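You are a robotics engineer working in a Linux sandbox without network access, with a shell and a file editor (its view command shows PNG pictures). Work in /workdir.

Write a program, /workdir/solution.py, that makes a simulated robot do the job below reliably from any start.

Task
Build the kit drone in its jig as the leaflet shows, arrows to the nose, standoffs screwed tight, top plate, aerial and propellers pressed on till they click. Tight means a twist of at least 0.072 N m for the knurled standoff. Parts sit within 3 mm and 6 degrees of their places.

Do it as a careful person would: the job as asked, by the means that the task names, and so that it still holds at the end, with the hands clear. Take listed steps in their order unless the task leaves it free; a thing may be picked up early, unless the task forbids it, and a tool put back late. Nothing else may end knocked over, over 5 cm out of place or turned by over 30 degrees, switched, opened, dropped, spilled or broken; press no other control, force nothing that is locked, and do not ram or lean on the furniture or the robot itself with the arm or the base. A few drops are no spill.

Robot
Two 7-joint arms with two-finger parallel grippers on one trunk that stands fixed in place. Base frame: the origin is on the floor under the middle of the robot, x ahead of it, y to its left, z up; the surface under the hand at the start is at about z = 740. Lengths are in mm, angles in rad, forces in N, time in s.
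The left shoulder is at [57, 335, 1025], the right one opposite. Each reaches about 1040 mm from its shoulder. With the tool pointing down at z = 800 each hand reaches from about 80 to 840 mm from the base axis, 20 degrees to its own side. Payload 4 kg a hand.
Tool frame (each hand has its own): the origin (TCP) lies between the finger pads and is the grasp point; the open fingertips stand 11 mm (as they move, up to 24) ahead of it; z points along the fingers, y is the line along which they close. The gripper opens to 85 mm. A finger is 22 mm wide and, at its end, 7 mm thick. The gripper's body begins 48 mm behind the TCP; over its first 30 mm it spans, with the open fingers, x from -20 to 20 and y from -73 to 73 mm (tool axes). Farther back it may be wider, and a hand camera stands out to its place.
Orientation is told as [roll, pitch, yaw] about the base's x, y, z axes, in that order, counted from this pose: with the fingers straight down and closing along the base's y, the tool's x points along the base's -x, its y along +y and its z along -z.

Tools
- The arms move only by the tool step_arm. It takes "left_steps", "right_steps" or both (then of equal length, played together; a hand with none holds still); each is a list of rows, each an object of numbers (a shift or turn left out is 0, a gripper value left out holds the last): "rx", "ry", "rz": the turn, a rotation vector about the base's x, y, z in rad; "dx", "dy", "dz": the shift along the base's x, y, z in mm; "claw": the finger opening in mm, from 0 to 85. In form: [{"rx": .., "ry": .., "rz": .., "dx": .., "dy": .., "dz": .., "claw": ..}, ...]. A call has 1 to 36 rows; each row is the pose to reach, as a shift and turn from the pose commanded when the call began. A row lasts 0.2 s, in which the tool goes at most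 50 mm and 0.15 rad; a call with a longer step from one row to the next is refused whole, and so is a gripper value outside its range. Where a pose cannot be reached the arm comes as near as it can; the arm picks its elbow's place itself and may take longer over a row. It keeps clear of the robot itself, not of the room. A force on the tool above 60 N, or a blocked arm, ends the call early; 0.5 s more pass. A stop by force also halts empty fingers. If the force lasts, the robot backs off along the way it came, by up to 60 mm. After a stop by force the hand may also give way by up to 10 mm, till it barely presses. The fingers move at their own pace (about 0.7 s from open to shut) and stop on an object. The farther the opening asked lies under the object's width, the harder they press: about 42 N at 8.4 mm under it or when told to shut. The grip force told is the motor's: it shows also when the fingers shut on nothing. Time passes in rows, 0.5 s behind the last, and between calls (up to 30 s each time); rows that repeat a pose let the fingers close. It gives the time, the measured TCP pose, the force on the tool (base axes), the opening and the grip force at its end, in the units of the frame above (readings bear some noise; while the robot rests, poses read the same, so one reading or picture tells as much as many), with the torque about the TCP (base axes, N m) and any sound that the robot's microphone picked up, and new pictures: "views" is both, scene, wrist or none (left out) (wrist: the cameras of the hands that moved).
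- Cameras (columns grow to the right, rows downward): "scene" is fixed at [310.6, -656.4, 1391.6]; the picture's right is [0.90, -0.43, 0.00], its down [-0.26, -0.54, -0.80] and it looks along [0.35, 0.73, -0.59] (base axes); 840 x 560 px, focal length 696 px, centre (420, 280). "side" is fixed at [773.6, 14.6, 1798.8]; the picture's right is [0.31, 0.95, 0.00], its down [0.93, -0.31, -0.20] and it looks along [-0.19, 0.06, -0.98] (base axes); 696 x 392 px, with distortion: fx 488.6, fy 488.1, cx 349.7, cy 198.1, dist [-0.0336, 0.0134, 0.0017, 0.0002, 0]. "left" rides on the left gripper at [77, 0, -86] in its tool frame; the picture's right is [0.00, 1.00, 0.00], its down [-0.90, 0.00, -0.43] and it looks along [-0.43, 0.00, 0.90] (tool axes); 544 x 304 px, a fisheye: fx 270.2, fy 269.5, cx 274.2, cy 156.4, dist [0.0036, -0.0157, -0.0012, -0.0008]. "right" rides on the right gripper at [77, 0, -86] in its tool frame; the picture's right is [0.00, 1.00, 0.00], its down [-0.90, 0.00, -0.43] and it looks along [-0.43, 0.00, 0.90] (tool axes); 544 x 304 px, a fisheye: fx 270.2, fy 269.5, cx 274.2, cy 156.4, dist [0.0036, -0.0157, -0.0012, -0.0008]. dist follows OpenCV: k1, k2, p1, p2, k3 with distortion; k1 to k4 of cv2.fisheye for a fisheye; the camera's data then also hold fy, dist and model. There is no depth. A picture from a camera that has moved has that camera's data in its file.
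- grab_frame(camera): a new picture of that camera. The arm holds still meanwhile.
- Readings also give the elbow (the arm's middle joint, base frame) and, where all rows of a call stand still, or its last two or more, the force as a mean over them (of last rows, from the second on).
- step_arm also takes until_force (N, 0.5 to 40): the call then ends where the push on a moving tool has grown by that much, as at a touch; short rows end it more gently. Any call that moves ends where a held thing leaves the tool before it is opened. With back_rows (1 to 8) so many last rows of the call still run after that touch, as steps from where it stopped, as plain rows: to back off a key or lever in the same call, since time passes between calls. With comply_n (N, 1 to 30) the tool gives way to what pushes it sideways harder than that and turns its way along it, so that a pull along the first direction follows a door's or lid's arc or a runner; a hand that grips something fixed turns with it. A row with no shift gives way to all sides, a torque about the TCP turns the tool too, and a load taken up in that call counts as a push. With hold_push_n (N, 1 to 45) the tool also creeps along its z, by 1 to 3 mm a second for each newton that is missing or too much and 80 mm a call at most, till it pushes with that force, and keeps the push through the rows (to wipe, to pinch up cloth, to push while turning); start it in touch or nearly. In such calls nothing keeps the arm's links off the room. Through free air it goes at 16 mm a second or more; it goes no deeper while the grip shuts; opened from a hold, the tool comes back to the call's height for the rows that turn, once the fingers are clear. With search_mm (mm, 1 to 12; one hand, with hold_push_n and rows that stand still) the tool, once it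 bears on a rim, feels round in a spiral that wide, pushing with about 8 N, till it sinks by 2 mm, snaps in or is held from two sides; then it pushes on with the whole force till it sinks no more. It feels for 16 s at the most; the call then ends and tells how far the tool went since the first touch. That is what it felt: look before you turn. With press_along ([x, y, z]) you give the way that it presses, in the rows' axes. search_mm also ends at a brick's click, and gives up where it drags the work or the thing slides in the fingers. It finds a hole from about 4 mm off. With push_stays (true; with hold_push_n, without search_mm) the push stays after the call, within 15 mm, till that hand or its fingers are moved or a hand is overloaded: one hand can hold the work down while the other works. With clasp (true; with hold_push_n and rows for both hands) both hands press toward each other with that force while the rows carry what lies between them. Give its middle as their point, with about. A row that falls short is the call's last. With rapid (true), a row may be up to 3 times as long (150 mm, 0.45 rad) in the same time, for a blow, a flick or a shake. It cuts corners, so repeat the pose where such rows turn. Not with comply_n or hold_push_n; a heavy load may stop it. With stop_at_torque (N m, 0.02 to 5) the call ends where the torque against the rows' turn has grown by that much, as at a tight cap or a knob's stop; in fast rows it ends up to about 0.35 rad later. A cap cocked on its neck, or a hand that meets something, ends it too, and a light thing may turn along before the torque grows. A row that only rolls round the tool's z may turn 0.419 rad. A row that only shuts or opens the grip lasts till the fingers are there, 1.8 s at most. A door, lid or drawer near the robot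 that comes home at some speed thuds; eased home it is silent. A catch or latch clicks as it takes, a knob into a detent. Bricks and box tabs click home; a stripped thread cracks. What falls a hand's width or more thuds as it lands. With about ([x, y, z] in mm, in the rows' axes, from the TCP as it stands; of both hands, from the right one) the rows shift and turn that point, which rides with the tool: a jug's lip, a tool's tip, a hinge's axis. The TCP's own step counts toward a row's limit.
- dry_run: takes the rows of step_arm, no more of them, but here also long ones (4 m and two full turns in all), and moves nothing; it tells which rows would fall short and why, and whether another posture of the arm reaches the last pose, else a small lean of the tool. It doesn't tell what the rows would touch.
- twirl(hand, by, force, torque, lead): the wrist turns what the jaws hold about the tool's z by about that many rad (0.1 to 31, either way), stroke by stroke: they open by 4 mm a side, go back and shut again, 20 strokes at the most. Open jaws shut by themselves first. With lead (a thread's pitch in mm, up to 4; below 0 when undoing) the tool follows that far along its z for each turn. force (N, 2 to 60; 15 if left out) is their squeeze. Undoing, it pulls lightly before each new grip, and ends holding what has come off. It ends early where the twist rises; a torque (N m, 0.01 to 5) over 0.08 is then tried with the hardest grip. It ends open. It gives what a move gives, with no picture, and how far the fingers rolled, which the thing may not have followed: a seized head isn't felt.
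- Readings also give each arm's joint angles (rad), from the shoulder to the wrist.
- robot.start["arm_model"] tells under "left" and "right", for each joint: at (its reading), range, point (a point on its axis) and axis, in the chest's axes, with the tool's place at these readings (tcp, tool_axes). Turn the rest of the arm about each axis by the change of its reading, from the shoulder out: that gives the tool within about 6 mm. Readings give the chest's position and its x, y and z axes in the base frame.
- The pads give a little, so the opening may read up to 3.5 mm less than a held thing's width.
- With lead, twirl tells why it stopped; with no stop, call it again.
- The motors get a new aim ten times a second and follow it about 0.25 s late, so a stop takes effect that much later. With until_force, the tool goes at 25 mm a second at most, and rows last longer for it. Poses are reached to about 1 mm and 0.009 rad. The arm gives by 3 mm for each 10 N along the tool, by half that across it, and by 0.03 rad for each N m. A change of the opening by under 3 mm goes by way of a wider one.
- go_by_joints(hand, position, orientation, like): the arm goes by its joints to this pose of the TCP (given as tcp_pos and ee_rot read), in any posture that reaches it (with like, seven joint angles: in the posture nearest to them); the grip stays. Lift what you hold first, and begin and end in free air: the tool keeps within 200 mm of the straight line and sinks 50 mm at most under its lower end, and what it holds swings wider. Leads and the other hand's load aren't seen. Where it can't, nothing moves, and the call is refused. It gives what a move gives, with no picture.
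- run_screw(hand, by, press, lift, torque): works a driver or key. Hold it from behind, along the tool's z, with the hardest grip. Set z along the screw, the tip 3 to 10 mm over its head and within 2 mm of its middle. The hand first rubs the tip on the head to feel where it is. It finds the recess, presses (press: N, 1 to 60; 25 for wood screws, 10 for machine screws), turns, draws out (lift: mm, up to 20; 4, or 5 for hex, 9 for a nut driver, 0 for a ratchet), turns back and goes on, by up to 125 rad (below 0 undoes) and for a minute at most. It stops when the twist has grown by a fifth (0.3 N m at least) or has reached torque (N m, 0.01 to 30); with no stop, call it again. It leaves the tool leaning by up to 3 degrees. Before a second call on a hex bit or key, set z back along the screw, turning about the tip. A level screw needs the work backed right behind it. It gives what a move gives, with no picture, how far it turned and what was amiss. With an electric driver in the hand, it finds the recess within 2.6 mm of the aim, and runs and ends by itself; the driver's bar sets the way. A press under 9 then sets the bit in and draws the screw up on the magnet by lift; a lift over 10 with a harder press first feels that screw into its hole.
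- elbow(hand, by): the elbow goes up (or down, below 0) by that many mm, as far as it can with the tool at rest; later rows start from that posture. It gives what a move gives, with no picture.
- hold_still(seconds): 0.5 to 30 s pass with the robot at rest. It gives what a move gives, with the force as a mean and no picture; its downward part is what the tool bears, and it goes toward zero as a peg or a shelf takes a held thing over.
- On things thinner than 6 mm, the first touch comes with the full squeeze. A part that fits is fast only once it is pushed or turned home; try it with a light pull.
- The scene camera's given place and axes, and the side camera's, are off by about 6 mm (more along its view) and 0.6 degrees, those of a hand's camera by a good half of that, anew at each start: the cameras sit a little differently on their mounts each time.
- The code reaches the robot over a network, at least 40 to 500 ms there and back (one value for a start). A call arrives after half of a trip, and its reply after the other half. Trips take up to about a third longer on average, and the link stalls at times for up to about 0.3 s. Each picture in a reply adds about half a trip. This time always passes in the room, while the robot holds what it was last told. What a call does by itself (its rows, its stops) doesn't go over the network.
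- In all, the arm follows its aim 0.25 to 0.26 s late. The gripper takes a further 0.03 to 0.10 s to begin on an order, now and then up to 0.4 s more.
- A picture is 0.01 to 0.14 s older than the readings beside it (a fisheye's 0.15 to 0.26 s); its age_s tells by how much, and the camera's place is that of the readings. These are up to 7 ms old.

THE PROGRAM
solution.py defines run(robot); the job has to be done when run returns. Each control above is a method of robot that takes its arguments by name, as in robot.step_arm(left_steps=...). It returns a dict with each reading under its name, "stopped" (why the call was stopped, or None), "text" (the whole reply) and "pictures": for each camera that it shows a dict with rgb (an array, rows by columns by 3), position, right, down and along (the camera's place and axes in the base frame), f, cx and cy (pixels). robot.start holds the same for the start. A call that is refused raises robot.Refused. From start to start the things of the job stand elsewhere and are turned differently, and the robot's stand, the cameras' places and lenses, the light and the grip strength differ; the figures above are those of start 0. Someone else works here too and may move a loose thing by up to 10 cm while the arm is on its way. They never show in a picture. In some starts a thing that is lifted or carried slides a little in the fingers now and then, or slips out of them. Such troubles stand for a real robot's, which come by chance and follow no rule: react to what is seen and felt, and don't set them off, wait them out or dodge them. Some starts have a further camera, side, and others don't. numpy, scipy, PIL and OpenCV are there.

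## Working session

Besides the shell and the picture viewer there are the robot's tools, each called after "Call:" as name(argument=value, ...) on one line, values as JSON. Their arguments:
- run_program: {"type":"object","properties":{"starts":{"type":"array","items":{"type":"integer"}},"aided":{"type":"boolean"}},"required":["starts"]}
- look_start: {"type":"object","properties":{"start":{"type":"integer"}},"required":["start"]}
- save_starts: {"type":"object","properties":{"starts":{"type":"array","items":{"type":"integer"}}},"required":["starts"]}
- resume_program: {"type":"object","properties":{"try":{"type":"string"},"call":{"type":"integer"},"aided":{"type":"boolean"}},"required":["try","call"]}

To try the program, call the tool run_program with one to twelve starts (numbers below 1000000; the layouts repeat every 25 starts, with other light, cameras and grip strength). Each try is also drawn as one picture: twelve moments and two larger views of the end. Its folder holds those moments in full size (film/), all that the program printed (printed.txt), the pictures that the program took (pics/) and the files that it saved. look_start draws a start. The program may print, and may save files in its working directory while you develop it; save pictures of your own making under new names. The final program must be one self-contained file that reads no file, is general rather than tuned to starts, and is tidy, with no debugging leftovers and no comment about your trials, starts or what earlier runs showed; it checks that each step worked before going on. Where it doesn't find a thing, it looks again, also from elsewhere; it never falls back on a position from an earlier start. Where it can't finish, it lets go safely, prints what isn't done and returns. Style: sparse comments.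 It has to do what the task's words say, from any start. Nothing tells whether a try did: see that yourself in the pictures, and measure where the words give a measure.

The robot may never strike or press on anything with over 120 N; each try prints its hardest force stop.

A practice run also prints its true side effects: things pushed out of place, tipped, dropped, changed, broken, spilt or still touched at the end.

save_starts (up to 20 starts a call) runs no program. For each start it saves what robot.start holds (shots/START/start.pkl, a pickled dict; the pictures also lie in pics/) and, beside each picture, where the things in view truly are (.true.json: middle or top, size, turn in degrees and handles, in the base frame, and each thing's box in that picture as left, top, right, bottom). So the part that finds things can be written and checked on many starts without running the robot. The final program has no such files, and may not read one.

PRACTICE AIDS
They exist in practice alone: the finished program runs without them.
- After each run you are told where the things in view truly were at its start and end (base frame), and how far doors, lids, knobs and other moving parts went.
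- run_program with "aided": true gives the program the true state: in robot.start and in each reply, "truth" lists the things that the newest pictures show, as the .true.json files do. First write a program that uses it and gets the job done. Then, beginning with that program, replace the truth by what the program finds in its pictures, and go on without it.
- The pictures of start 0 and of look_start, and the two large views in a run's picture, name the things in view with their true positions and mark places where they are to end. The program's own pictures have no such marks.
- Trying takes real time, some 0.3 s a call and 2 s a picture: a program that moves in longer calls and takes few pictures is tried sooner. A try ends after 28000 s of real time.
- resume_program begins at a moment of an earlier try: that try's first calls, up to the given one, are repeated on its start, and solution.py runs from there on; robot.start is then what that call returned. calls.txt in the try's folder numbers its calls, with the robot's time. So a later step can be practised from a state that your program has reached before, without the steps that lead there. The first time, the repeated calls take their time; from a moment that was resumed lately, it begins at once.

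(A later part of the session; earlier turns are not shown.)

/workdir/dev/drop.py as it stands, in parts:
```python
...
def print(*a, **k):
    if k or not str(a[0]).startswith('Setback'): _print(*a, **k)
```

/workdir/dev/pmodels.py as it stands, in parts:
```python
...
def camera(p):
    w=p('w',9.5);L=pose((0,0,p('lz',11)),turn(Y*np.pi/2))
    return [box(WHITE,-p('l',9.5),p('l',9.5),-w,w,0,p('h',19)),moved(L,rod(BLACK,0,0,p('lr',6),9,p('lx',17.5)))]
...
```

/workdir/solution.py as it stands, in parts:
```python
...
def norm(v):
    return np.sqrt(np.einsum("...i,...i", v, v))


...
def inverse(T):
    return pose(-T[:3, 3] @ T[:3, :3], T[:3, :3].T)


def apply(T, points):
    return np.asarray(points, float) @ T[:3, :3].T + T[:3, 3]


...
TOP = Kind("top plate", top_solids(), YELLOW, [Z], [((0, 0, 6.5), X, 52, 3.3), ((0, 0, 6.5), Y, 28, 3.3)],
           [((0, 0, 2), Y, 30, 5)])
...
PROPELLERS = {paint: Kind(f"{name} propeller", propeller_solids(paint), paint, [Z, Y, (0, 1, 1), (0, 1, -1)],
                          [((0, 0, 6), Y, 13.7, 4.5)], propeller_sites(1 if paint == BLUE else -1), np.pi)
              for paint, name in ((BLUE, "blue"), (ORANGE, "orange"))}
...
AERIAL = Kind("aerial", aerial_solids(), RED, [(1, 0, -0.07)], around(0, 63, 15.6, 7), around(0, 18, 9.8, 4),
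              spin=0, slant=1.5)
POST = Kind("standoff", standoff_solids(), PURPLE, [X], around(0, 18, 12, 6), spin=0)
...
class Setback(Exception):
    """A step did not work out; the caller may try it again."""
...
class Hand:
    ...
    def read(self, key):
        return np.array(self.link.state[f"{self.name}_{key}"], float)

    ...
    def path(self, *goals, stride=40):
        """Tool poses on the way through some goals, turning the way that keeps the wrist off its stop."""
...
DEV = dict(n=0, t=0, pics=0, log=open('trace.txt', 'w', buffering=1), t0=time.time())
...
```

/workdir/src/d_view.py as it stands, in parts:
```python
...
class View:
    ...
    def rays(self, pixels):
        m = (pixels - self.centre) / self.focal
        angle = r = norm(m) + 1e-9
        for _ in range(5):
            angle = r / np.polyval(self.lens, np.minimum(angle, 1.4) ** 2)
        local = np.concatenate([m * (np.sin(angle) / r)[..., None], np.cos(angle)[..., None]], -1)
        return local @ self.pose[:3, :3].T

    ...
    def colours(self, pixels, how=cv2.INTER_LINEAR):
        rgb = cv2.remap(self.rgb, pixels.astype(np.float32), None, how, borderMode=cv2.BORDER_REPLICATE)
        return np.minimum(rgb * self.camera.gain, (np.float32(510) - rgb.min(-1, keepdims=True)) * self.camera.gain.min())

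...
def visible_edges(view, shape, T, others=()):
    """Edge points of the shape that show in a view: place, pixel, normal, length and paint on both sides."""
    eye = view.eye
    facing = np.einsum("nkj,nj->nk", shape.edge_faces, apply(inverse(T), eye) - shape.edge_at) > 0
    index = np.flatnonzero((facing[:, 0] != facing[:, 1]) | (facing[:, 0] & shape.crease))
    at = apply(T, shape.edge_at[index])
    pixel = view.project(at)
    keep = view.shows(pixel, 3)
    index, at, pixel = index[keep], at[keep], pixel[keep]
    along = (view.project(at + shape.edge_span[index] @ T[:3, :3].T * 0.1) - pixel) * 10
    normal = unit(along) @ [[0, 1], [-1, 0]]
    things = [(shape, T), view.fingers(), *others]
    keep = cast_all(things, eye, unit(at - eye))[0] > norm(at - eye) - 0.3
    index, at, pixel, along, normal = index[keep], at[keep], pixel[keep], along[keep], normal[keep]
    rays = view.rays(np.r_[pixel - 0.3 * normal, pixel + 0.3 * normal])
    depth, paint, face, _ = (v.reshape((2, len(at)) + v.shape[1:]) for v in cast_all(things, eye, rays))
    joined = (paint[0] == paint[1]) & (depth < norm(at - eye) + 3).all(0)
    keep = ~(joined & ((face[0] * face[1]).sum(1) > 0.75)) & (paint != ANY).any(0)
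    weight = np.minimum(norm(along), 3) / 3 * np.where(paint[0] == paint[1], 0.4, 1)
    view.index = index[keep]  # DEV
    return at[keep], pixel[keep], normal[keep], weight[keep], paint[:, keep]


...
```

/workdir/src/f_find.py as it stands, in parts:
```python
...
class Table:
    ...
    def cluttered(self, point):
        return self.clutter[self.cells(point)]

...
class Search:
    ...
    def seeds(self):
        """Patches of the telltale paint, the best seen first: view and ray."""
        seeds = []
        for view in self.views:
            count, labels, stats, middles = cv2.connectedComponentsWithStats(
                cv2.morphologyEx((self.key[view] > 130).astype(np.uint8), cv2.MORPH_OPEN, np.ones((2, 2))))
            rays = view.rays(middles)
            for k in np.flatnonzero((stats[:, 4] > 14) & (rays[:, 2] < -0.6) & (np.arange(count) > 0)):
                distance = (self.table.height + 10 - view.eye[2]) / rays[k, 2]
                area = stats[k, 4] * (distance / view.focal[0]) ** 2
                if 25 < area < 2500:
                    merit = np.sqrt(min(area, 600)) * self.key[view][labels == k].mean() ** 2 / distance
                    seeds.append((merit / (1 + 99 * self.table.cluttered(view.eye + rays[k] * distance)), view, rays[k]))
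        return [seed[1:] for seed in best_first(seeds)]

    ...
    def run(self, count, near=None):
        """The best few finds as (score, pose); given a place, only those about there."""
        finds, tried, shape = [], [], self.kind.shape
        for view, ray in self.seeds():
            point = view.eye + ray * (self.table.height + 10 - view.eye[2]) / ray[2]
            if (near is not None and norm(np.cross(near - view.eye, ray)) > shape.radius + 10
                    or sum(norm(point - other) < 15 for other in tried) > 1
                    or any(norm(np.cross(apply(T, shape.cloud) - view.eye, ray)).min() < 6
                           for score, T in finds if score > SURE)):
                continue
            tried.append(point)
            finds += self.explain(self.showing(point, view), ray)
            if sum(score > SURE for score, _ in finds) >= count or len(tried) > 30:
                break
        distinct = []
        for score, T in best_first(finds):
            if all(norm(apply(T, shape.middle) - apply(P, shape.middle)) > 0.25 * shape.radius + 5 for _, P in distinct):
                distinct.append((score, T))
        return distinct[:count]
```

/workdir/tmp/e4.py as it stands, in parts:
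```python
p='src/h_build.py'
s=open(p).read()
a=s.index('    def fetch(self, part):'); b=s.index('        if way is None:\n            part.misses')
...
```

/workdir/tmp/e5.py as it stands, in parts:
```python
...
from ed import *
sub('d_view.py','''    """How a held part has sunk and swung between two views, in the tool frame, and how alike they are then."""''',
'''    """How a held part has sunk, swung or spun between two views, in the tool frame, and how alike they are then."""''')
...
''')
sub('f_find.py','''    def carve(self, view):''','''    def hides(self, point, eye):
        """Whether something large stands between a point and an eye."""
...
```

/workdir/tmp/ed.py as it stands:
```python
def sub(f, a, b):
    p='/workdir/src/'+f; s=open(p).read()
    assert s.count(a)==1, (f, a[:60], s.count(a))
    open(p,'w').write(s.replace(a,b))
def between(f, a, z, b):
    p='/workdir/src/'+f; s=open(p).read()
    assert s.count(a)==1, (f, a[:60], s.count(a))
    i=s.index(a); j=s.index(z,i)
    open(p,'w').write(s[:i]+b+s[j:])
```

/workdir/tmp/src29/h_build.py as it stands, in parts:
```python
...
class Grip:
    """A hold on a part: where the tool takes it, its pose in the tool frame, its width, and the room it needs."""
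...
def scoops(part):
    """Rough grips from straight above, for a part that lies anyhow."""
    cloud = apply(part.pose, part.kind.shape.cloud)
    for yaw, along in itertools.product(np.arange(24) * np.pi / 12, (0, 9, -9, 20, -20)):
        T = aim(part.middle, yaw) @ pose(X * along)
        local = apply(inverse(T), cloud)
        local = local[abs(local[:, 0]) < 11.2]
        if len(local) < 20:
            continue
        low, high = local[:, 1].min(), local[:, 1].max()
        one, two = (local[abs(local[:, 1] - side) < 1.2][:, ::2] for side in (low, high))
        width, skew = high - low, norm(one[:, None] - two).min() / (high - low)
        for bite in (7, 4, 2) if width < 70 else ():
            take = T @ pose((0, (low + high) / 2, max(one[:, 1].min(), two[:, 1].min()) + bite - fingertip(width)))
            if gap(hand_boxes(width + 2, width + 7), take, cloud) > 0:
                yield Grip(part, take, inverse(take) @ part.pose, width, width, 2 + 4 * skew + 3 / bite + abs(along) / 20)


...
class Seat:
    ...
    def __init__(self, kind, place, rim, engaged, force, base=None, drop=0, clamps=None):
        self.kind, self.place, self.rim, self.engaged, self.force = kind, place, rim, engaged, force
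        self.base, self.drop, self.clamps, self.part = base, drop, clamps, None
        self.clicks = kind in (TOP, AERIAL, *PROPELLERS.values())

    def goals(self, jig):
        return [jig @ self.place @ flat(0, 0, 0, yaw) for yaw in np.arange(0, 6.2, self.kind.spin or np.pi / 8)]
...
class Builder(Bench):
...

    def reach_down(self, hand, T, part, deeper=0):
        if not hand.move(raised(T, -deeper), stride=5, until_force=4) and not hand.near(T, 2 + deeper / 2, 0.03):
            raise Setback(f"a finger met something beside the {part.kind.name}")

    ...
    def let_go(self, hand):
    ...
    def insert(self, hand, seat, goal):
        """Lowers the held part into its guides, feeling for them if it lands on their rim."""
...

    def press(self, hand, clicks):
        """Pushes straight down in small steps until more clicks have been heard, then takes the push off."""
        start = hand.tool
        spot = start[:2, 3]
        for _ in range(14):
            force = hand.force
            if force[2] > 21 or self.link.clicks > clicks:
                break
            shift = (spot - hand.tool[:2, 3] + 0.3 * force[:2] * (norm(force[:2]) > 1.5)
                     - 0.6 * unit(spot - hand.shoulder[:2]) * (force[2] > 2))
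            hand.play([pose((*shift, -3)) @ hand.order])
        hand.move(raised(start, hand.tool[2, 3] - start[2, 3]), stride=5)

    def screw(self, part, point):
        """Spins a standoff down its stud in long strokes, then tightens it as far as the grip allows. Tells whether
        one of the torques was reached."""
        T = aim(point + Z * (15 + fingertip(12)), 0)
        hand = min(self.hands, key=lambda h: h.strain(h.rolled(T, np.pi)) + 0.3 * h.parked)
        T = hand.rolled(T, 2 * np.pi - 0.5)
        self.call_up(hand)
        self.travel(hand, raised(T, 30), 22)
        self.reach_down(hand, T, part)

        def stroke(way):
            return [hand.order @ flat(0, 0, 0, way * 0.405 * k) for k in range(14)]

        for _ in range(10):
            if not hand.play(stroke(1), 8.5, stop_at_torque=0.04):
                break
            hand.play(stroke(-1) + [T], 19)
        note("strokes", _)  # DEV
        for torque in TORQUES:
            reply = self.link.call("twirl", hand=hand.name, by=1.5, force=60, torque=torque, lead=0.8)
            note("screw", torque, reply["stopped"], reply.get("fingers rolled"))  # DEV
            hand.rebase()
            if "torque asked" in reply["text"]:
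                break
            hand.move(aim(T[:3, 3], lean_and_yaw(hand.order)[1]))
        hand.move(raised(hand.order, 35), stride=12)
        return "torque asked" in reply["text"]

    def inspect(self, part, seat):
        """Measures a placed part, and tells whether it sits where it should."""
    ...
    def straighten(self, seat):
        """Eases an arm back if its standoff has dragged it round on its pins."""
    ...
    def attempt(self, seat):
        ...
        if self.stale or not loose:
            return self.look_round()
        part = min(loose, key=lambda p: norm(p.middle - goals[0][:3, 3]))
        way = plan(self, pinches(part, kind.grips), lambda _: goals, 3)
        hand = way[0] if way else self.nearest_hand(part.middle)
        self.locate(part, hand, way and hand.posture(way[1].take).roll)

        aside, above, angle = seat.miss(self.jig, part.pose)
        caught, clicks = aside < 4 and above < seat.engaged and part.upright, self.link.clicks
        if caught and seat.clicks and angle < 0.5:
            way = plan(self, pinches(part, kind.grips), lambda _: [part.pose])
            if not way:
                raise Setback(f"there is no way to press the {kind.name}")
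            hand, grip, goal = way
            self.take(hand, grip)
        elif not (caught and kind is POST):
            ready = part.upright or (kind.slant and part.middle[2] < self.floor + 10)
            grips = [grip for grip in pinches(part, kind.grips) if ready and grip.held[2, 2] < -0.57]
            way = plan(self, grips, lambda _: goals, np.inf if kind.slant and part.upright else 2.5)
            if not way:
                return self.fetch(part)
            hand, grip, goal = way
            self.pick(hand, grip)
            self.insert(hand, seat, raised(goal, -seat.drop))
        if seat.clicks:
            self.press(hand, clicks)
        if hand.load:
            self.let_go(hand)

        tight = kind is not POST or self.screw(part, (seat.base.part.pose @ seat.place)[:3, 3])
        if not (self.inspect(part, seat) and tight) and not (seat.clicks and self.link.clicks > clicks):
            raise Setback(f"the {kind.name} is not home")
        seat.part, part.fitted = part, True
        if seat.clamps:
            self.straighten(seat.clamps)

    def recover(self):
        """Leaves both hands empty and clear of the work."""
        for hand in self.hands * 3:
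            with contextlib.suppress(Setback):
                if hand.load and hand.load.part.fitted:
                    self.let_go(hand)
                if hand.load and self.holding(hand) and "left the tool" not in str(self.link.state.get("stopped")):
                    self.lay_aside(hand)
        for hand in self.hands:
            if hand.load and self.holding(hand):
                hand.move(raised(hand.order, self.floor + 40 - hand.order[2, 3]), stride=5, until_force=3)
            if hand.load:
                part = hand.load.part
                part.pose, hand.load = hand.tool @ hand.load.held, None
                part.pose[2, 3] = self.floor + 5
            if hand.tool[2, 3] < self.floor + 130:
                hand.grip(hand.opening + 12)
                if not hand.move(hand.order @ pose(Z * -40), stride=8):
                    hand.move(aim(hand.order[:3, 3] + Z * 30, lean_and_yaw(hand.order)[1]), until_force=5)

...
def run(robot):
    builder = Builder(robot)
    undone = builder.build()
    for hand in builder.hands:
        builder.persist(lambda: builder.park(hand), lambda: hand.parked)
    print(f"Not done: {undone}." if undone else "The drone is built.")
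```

```bash
cd /workdir && cat > dev/final.sh <<'EOF'
#!/bin/bash
cd /workdir; cat src/*.py | grep -v '# DEV$' > solution.py
python3 -c "import ast;ast.parse(open('solution.py').read())"; python3 -m pyflakes solution.py
awk 'length > 120 {print FILENAME":"NR": "length}' solution.py
grep -nE "DEV|note\(|trace\(|keep\(|checkpoint|show\(|open\(|pickle|truth" solution.py
wc solution.py
EOF
bash dev/final.sh; python3 -m pycodestyle --max-line-length=120 solution.py 2>&1 | head; cat > tmp/unused.py <<'EOF'
import ast,collections,builtins,symtable
src=open('/workdir/solution.py').read();t=ast.parse(src)
loads=collections.Counter()
for n in ast.walk(t):
    if isinstance(n,ast.Name) and isinstance(n.ctx,ast.Load): loads[n.id]+=1
    if isinstance(n,ast.Attribute) and isinstance(n.ctx,ast.Load): loads[n.attr]+=1
for n in ast.walk(t):
    if isinstance(n,(ast.FunctionDef,ast.ClassDef)) and not loads[n.name]: print('unused def',n.name)
    if isinstance(n,ast.Attribute) and isinstance(n.ctx,ast.Store) and not loads[n.attr]: print('unused attr',n.attr,n.lineno)
    if isinstance(n,ast.Name) and isinstance(n.ctx,ast.Store) and not loads[n.id] and n.id!='_': print('unused name',n.id,n.lineno)
    if isinstance(n,ast.FunctionDef):
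        L={m.id for m in ast.walk(n) if isinstance(m,ast.Name) and isinstance(m.ctx,ast.Load)}
        S={m.id for m in ast.walk(n) if isinstance(m,ast.Name) and isinstance(m.ctx,ast.Store)}|{a.arg for a in n.args.args}
        if S-L-{'_','self'}: print('unused local',n.name,S-L-{'_','self'})
top=symtable.symtable(src,'s','exec');G={s.get_name() for s in top.get_symbols() if s.is_assigned() or s.is_imported()}
def walk(tb):
    for s in tb.get_symbols():
        if s.is_global() and s.get_name() not in G and not hasattr(builtins,s.get_name()): print('undefined',s.get_name(),tb.get_name())
    for c in tb.get_children(): walk(c)
walk(top)
EOF
python3 tmp/unused.py | sort | uniq -c; grep -h "# screw" -B1 runs/029_start509/trace.txt | cut -c1-700 | head -4
```

```text
solution.py:485: 122
solution.py:1036: 121
solution.py:1127: 121
solution.py:1406: 122
 1848 11820 92853 solution.py
python3.13: No module named pycodestyle
278 t=655.8 twirl left n=0 {'by': 1.5, 'force': 60, 'torque': 0.11, 'lead': 0.8} p=[526.5, 0.7, 797.9] r=[-0.002, 0.007, -2.586] F=[-0.5, 0.4, -0.4] M=[0.0, 0.04, 0.02] o=18.7 g=0.1 fingers rolled: 0.209 | strokes: 2 | stopped: the twist at the wrist rose to the torque asked for
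# screw 0.11 the twist at the wrist rose to the torque asked for 0.209
--
331 t=816.0 twirl left n=0 {'by': 1.5, 'force': 60, 'torque': 0.11, 'lead': 0.8} p=[526.5, 39.2, 796.8] r=[-0.005, 0.007, -2.246] F=[0.1, -0.1, -0.3] M=[-0.03, 0.0, -0.02] o=18.6 g=0.1 fingers rolled: 0.192 | strokes: 2 | stopped: the twist at the wrist rose to the torque asked for
python3.13: No module named pyflakes
```

```bash
cd /workdir && sed -n '485p;1036p;1127p;1406p' solution.py; cat > tmp/e7.py <<'EOF'
import sys;sys.path.insert(0,'tmp')
from ed import *
sub('d_view.py','''        return np.minimum(rgb * self.camera.gain, (np.float32(510) - rgb.min(-1, keepdims=True)) * self.camera.gain.min())''',
'''        glare = (np.float32(510) - rgb.min(-1, keepdims=True)) * self.camera.gain.min()
        return np.minimum(rgb * self.camera.gain, glare)''')
sub('d_view.py','''    index, at, pixel, along, normal = index[keep], at[keep], pixel[keep], along[keep], normal[keep]''',
'''    index = index[keep]  # DEV
    at, pixel, along, normal = at[keep], pixel[keep], along[keep], normal[keep]''')
sub('f_find.py','''            if all(norm(apply(T, shape.middle) - apply(P, shape.middle)) > 0.25 * shape.radius + 5 for _, P in distinct):''',
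'''            middle = apply(T, shape.middle)
            if all(norm(middle - apply(P, shape.middle)) > 0.25 * shape.radius + 5 for _, P in distinct):''')
sub('f_find.py','''                    seeds.append((merit / (1 + 99 * self.table.cluttered(view.eye + rays[k] * distance)), view, rays[k]))''',
'''                    merit /= 1 + 99 * self.table.cluttered(view.eye + rays[k] * distance)
                    seeds.append((merit, view, rays[k]))''')
sub('h_build.py','''                yield Grip(part, take, inverse(take) @ part.pose, width, width, 2 + 4 * skew + 3 / bite + abs(along) / 20)''',
'''                cost = 2 + 4 * skew + 3 / bite + abs(along) / 20
                yield Grip(part, take, inverse(take) @ part.pose, width, width, cost)''')
sub('h_build.py','''        self.clicks = kind in (TOP, AERIAL, *PROPELLERS.values())
''','''        self.clicks = kind in (TOP, AERIAL, *PROPELLERS.values())
        self.earlier_clicks, self.presses, self.torque = np.inf, 0, 0
''')
sub('h_build.py','''        """Spins a standoff down its stud in long strokes, then tightens it as far as the grip allows. Tells whether
        one of the torques was reached."""''','''        """Spins a standoff down its stud in long strokes, then tightens it as far as the grip allows. Gives the
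        torque that was reached, or 0."""''')
sub('h_build.py','''        return "torque asked" in reply["text"]
''','''        return torque if "torque asked" in reply["text"] else 0
''')
sub('h_build.py','''        caught, clicks = aside < 4 and above < seat.engaged and part.upright, self.link.clicks
''','''        caught = aside < 4 and above < seat.engaged and part.upright
        seat.earlier_clicks = min(seat.earlier_clicks if caught else np.inf, self.link.clicks)
''')
between('h_build.py','''        if seat.clicks:
            self.press(hand, clicks)''','''    def recover(self):''','''        if seat.clicks:
            self.press(hand, seat.earlier_clicks)
            seat.presses += 1
        if hand.load:
            self.let_go(hand)
        if kind is POST:
            seat.torque = self.screw(part, (seat.base.part.pose @ seat.place)[:3, 3])
        self.approve(part, seat)
        if seat.clamps:
            self.straighten(seat.clamps)

    def approve(self, part, seat):
        """Counts a part as fitted if it has clicked, or else if it is seen on its seat and is fast there."""
        home = self.inspect(part, seat)
        if not (seat.clicks and self.link.clicks > seat.earlier_clicks):
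            if not home:
                raise Setback(f"the {part.kind.name} is not home")
            if part.kind is POST and not seat.torque:
                raise Setback("the standoff is not tight")
            if seat.clicks and seat.presses < 3:
                raise Setback(f"the {part.kind.name} has not clicked")
            if seat.clicks:
                print(f"The {part.kind.name} is down on its seat, but no click was heard.")
        seat.part, part.fitted = part, True

''')
sub('h_build.py','''    print(f"Not done: {undone}." if undone else "The drone is built.")''',
'''    if undone:
        print(f"Not done: {undone}.")
    else:
        torque = min(seat.torque for seat in builder.seats if seat.kind is POST)
        print(f"The drone is built: {builder.link.clicks} clicks heard, standoffs tightened to {torque} N m or more.")''')
EOF
python3 tmp/e7.py; sed -i 's/; python3 -m pyflakes solution.py//' dev/final.sh; bash dev/final.sh; python3 tmp/unused.py; grep -n "#" solution.py | grep -v -- "-----"; grep -n "snap\|click" runs/029_start50[129]/trace.txt | sed -E 's/ p=.*g=/ /' | cut -c1-170 | head -20
```

```text
        return np.minimum(rgb * self.camera.gain, (np.float32(510) - rgb.min(-1, keepdims=True)) * self.camera.gain.min())
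                    seeds.append((merit / (1 + 99 * self.table.cluttered(view.eye + rays[k] * distance)), view, rays[k]))
            if all(norm(apply(T, shape.middle) - apply(P, shape.middle)) > 0.25 * shape.radius + 5 for _, P in distinct):
                yield Grip(part, take, inverse(take) @ part.pose, width, width, 2 + 4 * skew + 3 / bite + abs(along) / 20)
 1871 11937 93910 solution.py
970:        # Large things lie flat or, like the leaflet, lean back from their near edge.
1553:            # A propped part gives way before it is pinched.
runs/029_start501/trace.txt:778:606 t=1629.0 step_arm right n=11 {'until_force': 8} d=[ -0.08   0.14 -12.57] claw=None 34.7 q=[0.56, 0.824, 0.183, 1.401, -0.171, 0.932, -
runs/029_start501/trace.txt:779:# peck top plate [0 0] [0.22 0.49 0.55] [-0.5  1.3  5. ] snap
runs/029_start501/trace.txt:817:# peck aerial [0 0] [ 0.12 -0.23  5.47] [ 0.7 -0.6 -1.5] snap
runs/029_start501/trace.txt:822:639 t=1676.2 step_arm right n=1 {} d=[-0.35 -0.04 -3.  ] claw=None 27.1 heard: snap
runs/029_start501/trace.txt:859:667 t=1719.4 step_arm right n=14 {'until_force': 4} d=[ -0.11  -0.06 -16.77] claw=None 29.7 q=[0.897, 0.822, 0.408, 1.497, -0.38, 0.901, -
runs/029_start501/trace.txt:860:# peck orange propeller [0 0] [-0.33 -0.17  0.35] [0.6 0.1 0.4] snap
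runs/029_start501/trace.txt:897:695 t=1762.7 step_arm right n=14 {'until_force': 4} d=[ -0.04   0.11 -16.68] claw=None 27.1 q=[0.103, 0.962, -0.375, 1.199, 0.356, 1.042, 
runs/029_start501/trace.txt:898:# peck orange propeller [0 0] [0.32 0.43 0.82] [ 0.5 -0.1  0.1] snap
runs/029_start501/trace.txt:935:723 t=1805.6 step_arm right n=14 {'until_force': 4} d=[ -0.05  -0.02 -16.57] claw=None 32.6 q=[0.284, 0.67, -0.133, 1.799, 0.126, 0.679, 0
runs/029_start501/trace.txt:936:# peck blue propeller [0 0] [0.08 0.49 0.51] [0.9 1.  0.9] snap
runs/029_start501/trace.txt:996:770 t=1909.8 step_arm left n=14 {'until_force': 4} d=[  0.06   0.02 -16.72] claw=None 32.7 q=[0.452, 1.094, -0.182, 0.838, 0.173, 1.22, 1.
runs/029_start501/trace.txt:997:# peck blue propeller [0 0] [ 0.48 -0.01  0.39] [ 0.5 -0.7  1.5] snap
runs/029_start502/trace.txt:802:627 t=1525.2 step_arm right n=11 {'until_force': 8} d=[  0.07  -0.07 -12.54] claw=None 23.0 q=[0.944, 1.066, 0.684, 1.025, -0.476, 1.285, 
runs/029_start502/trace.txt:803:# peck top plate [0 0] [-0.2  -0.41  0.55] [-1.3 -0.4 -1.4] snap
runs/029_start502/trace.txt:841:# peck aerial [0 0] [ 0.45 -0.06  5.66] [-0.2  1.1 -1. ] snap
runs/029_start502/trace.txt:846:660 t=1574.3 step_arm right n=1 {} d=[-0.31 -0.22 -3.  ] claw=None 16.9 heard: snap
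runs/029_start502/trace.txt:883:688 t=1619.4 step_arm right n=14 {'until_force': 4} d=[ -0.1    0.02 -16.65] claw=None 19.3 q=[0.752, 0.932, -0.087, 1.19, 0.084, 1.023, 1
runs/029_start502/trace.txt:884:# peck orange propeller [0 0] [0.54 0.68 0.32] [ 0.  -0.7  1. ] snap
runs/029_start502/trace.txt:923:718 t=1709.9 step_arm right n=14 {'until_force': 4} d=[  0.04  -0.2  -16.67] claw=None 20.3 q=[0.438, 1.011, 0.014, 1.011, -0.014, 1.122, 
runs/029_start502/trace.txt:924:# peck orange propeller [0 0] [-0.11 -0.27  0.52] [-0.1  0.   0.4] snap
```

```bash
cd /workdir && cat > tmp/e8.py <<'EOF'
import sys;sys.path.insert(0,'tmp')
from ed import *
sub('h_build.py','''    def reach_down(self''','''    def clicked(self, seat):
        return seat.clicks and self.link.clicks > seat.earlier_clicks

    def reach_down(self''')
sub('h_build.py','''    def press(self, hand, clicks):
        """Pushes straight down in small steps until more clicks have been heard, then takes the push off."""''',
'''    def press(self, hand, seat):
        """Pushes straight down in small steps until the part has clicked, then takes the push off."""
        seat.presses += 1''')
sub('h_build.py','force[2] > 21 or self.link.clicks > clicks:','force[2] > 21 or self.clicked(seat):')
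sub('h_build.py','''            self.press(hand, seat.earlier_clicks)
            seat.presses += 1
''','''            self.press(hand, seat)
''')
sub('h_build.py','if caught and seat.clicks and angle < 0.5:','if caught and seat.clicks and (angle < 0.5 or self.clicked(seat)):')
sub('h_build.py','if not (seat.clicks and self.link.clicks > seat.earlier_clicks):','if not self.clicked(seat):')
EOF
python3 tmp/e8.py; bash dev/final.sh; python3 tmp/unused.py; rm -rf tmp/src31; cp -r src tmp/src31; sed -n '/def attempt/,$p' solution.py
```

```text
 1874 11941 93961 solution.py
    def attempt(self, seat):
        """One step toward filling a seat: a look round, a fetch, or the fitting itself."""
        kind, goals = seat.kind, [raised(goal, seat.drop) for goal in seat.goals(self.jig)]
        loose = [part for part in self.parts if part.kind is kind and not part.fitted]
        if self.shaken and seat.base:
            self.check_drone()
        if self.stale or not loose:
            return self.look_round()
        part = min(loose, key=lambda p: norm(p.middle - goals[0][:3, 3]))
        way = plan(self, pinches(part, kind.grips), lambda _: goals, 3)
        hand = way[0] if way else self.nearest_hand(part.middle)
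        self.locate(part, hand, way and hand.posture(way[1].take).roll)

        aside, above, angle = seat.miss(self.jig, part.pose)
        caught = aside < 4 and above < seat.engaged and part.upright
        seat.earlier_clicks = min(seat.earlier_clicks if caught else np.inf, self.link.clicks)
        if caught and seat.clicks and (angle < 0.5 or self.clicked(seat)):
            way = plan(self, pinches(part, kind.grips), lambda _: [part.pose])
            if not way:
                raise Setback(f"there is no way to press the {kind.name}")
            hand, grip, goal = way
            self.take(hand, grip)
        elif not (caught and kind is POST):
            ready = part.upright or (kind.slant and part.middle[2] < self.floor + 10)
            grips = [grip for grip in pinches(part, kind.grips) if ready and grip.held[2, 2] < -0.57]
            way = plan(self, grips, lambda _: goals, np.inf if kind.slant and part.upright else 2.5)
            if not way:
                return self.fetch(part)
            hand, grip, goal = way
            self.pick(hand, grip)
            self.insert(hand, seat, raised(goal, -seat.drop))
        if seat.clicks:
            self.press(hand, seat)
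        if hand.load:
            self.let_go(hand)
        if kind is POST:
            seat.torque = self.screw(part, (seat.base.part.pose @ seat.place)[:3, 3])
        self.approve(part, seat)
        if seat.clamps:
            self.straighten(seat.clamps)

    def approve(self, part, seat):
        """Counts a part as fitted if it has clicked, or else if it is seen on its seat and is fast there."""
        home = self.inspect(part, seat)
        if not self.clicked(seat):
            if not home:
                raise Setback(f"the {part.kind.name} is not home")
            if part.kind is POST and not seat.torque:
                raise Setback("the standoff is not tight")
            if seat.clicks and seat.presses < 3:
                raise Setback(f"the {part.kind.name} has not clicked")
            if seat.clicks:
                print(f"The {part.kind.name} is down on its seat, but no click was heard.")
        seat.part, part.fitted = part, True

    def recover(self):
        """Leaves both hands empty and clear of the work."""
        for hand in self.hands * 3:
            with contextlib.suppress(Setback):
                if hand.load and hand.load.part.fitted:
                    self.let_go(hand)
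                if hand.load and self.holding(hand) and "left the tool" not in str(self.link.state.get("stopped")):
                    self.lay_aside(hand)
        for hand in self.hands:
            if hand.load and self.holding(hand):
                hand.move(raised(hand.order, self.floor + 40 - hand.order[2, 3]), stride=5, until_force=3)
            if hand.load:
                part = hand.load.part
                part.pose, hand.load = hand.tool @ hand.load.held, None
                part.pose[2, 3] = self.floor + 5
            if hand.tool[2, 3] < self.floor + 130:
                hand.grip(hand.opening + 12)
                if not hand.move(hand.order @ pose(Z * -40), stride=8):
                    hand.move(aim(hand.order[:3, 3] + Z * 30, lean_and_yaw(hand.order)[1]), until_force=5)

    def persist(self, step, done):
        """Repeats a step until it is done, looking round afresh after every third setback."""
        setbacks = 0
        for _ in range(TRIES):
            try:
                step()
            except Setback as setback:
                print(f"Setback: {setback}.")
                setbacks += 1
                self.stale, self.shaken = self.stale or setbacks % 3 == 0, True
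                self.recover()
            if done():
                return True
        return False

    def build(self):
        """Fills the seats in their order. Gives what is left undone."""
        if self.persist(self.set_up, lambda: self.jig is not None):
            for seat in self.seats:
                if not self.persist(lambda: self.attempt(seat), lambda: seat.part):
                    break
        missing = [seat.kind.name for seat in self.seats if not seat.part]
        if missing:
            return "fitting the " + ", ".join(missing)
        self.shaken = True
        return None if self.persist(self.check_drone, lambda: not self.shaken) else "seating the drone in its jig"


def run(robot):
    builder = Builder(robot)
    undone = builder.build()
    for hand in builder.hands:
        builder.persist(lambda: builder.park(hand), lambda: hand.parked)
    if undone:
        print(f"Not done: {undone}.")
    else:
        torque = min(seat.torque for seat in builder.seats if seat.kind is POST)
        print(f"The drone is built: {builder.link.clicks} clicks heard, standoffs tightened to {torque} N m or more.")
```

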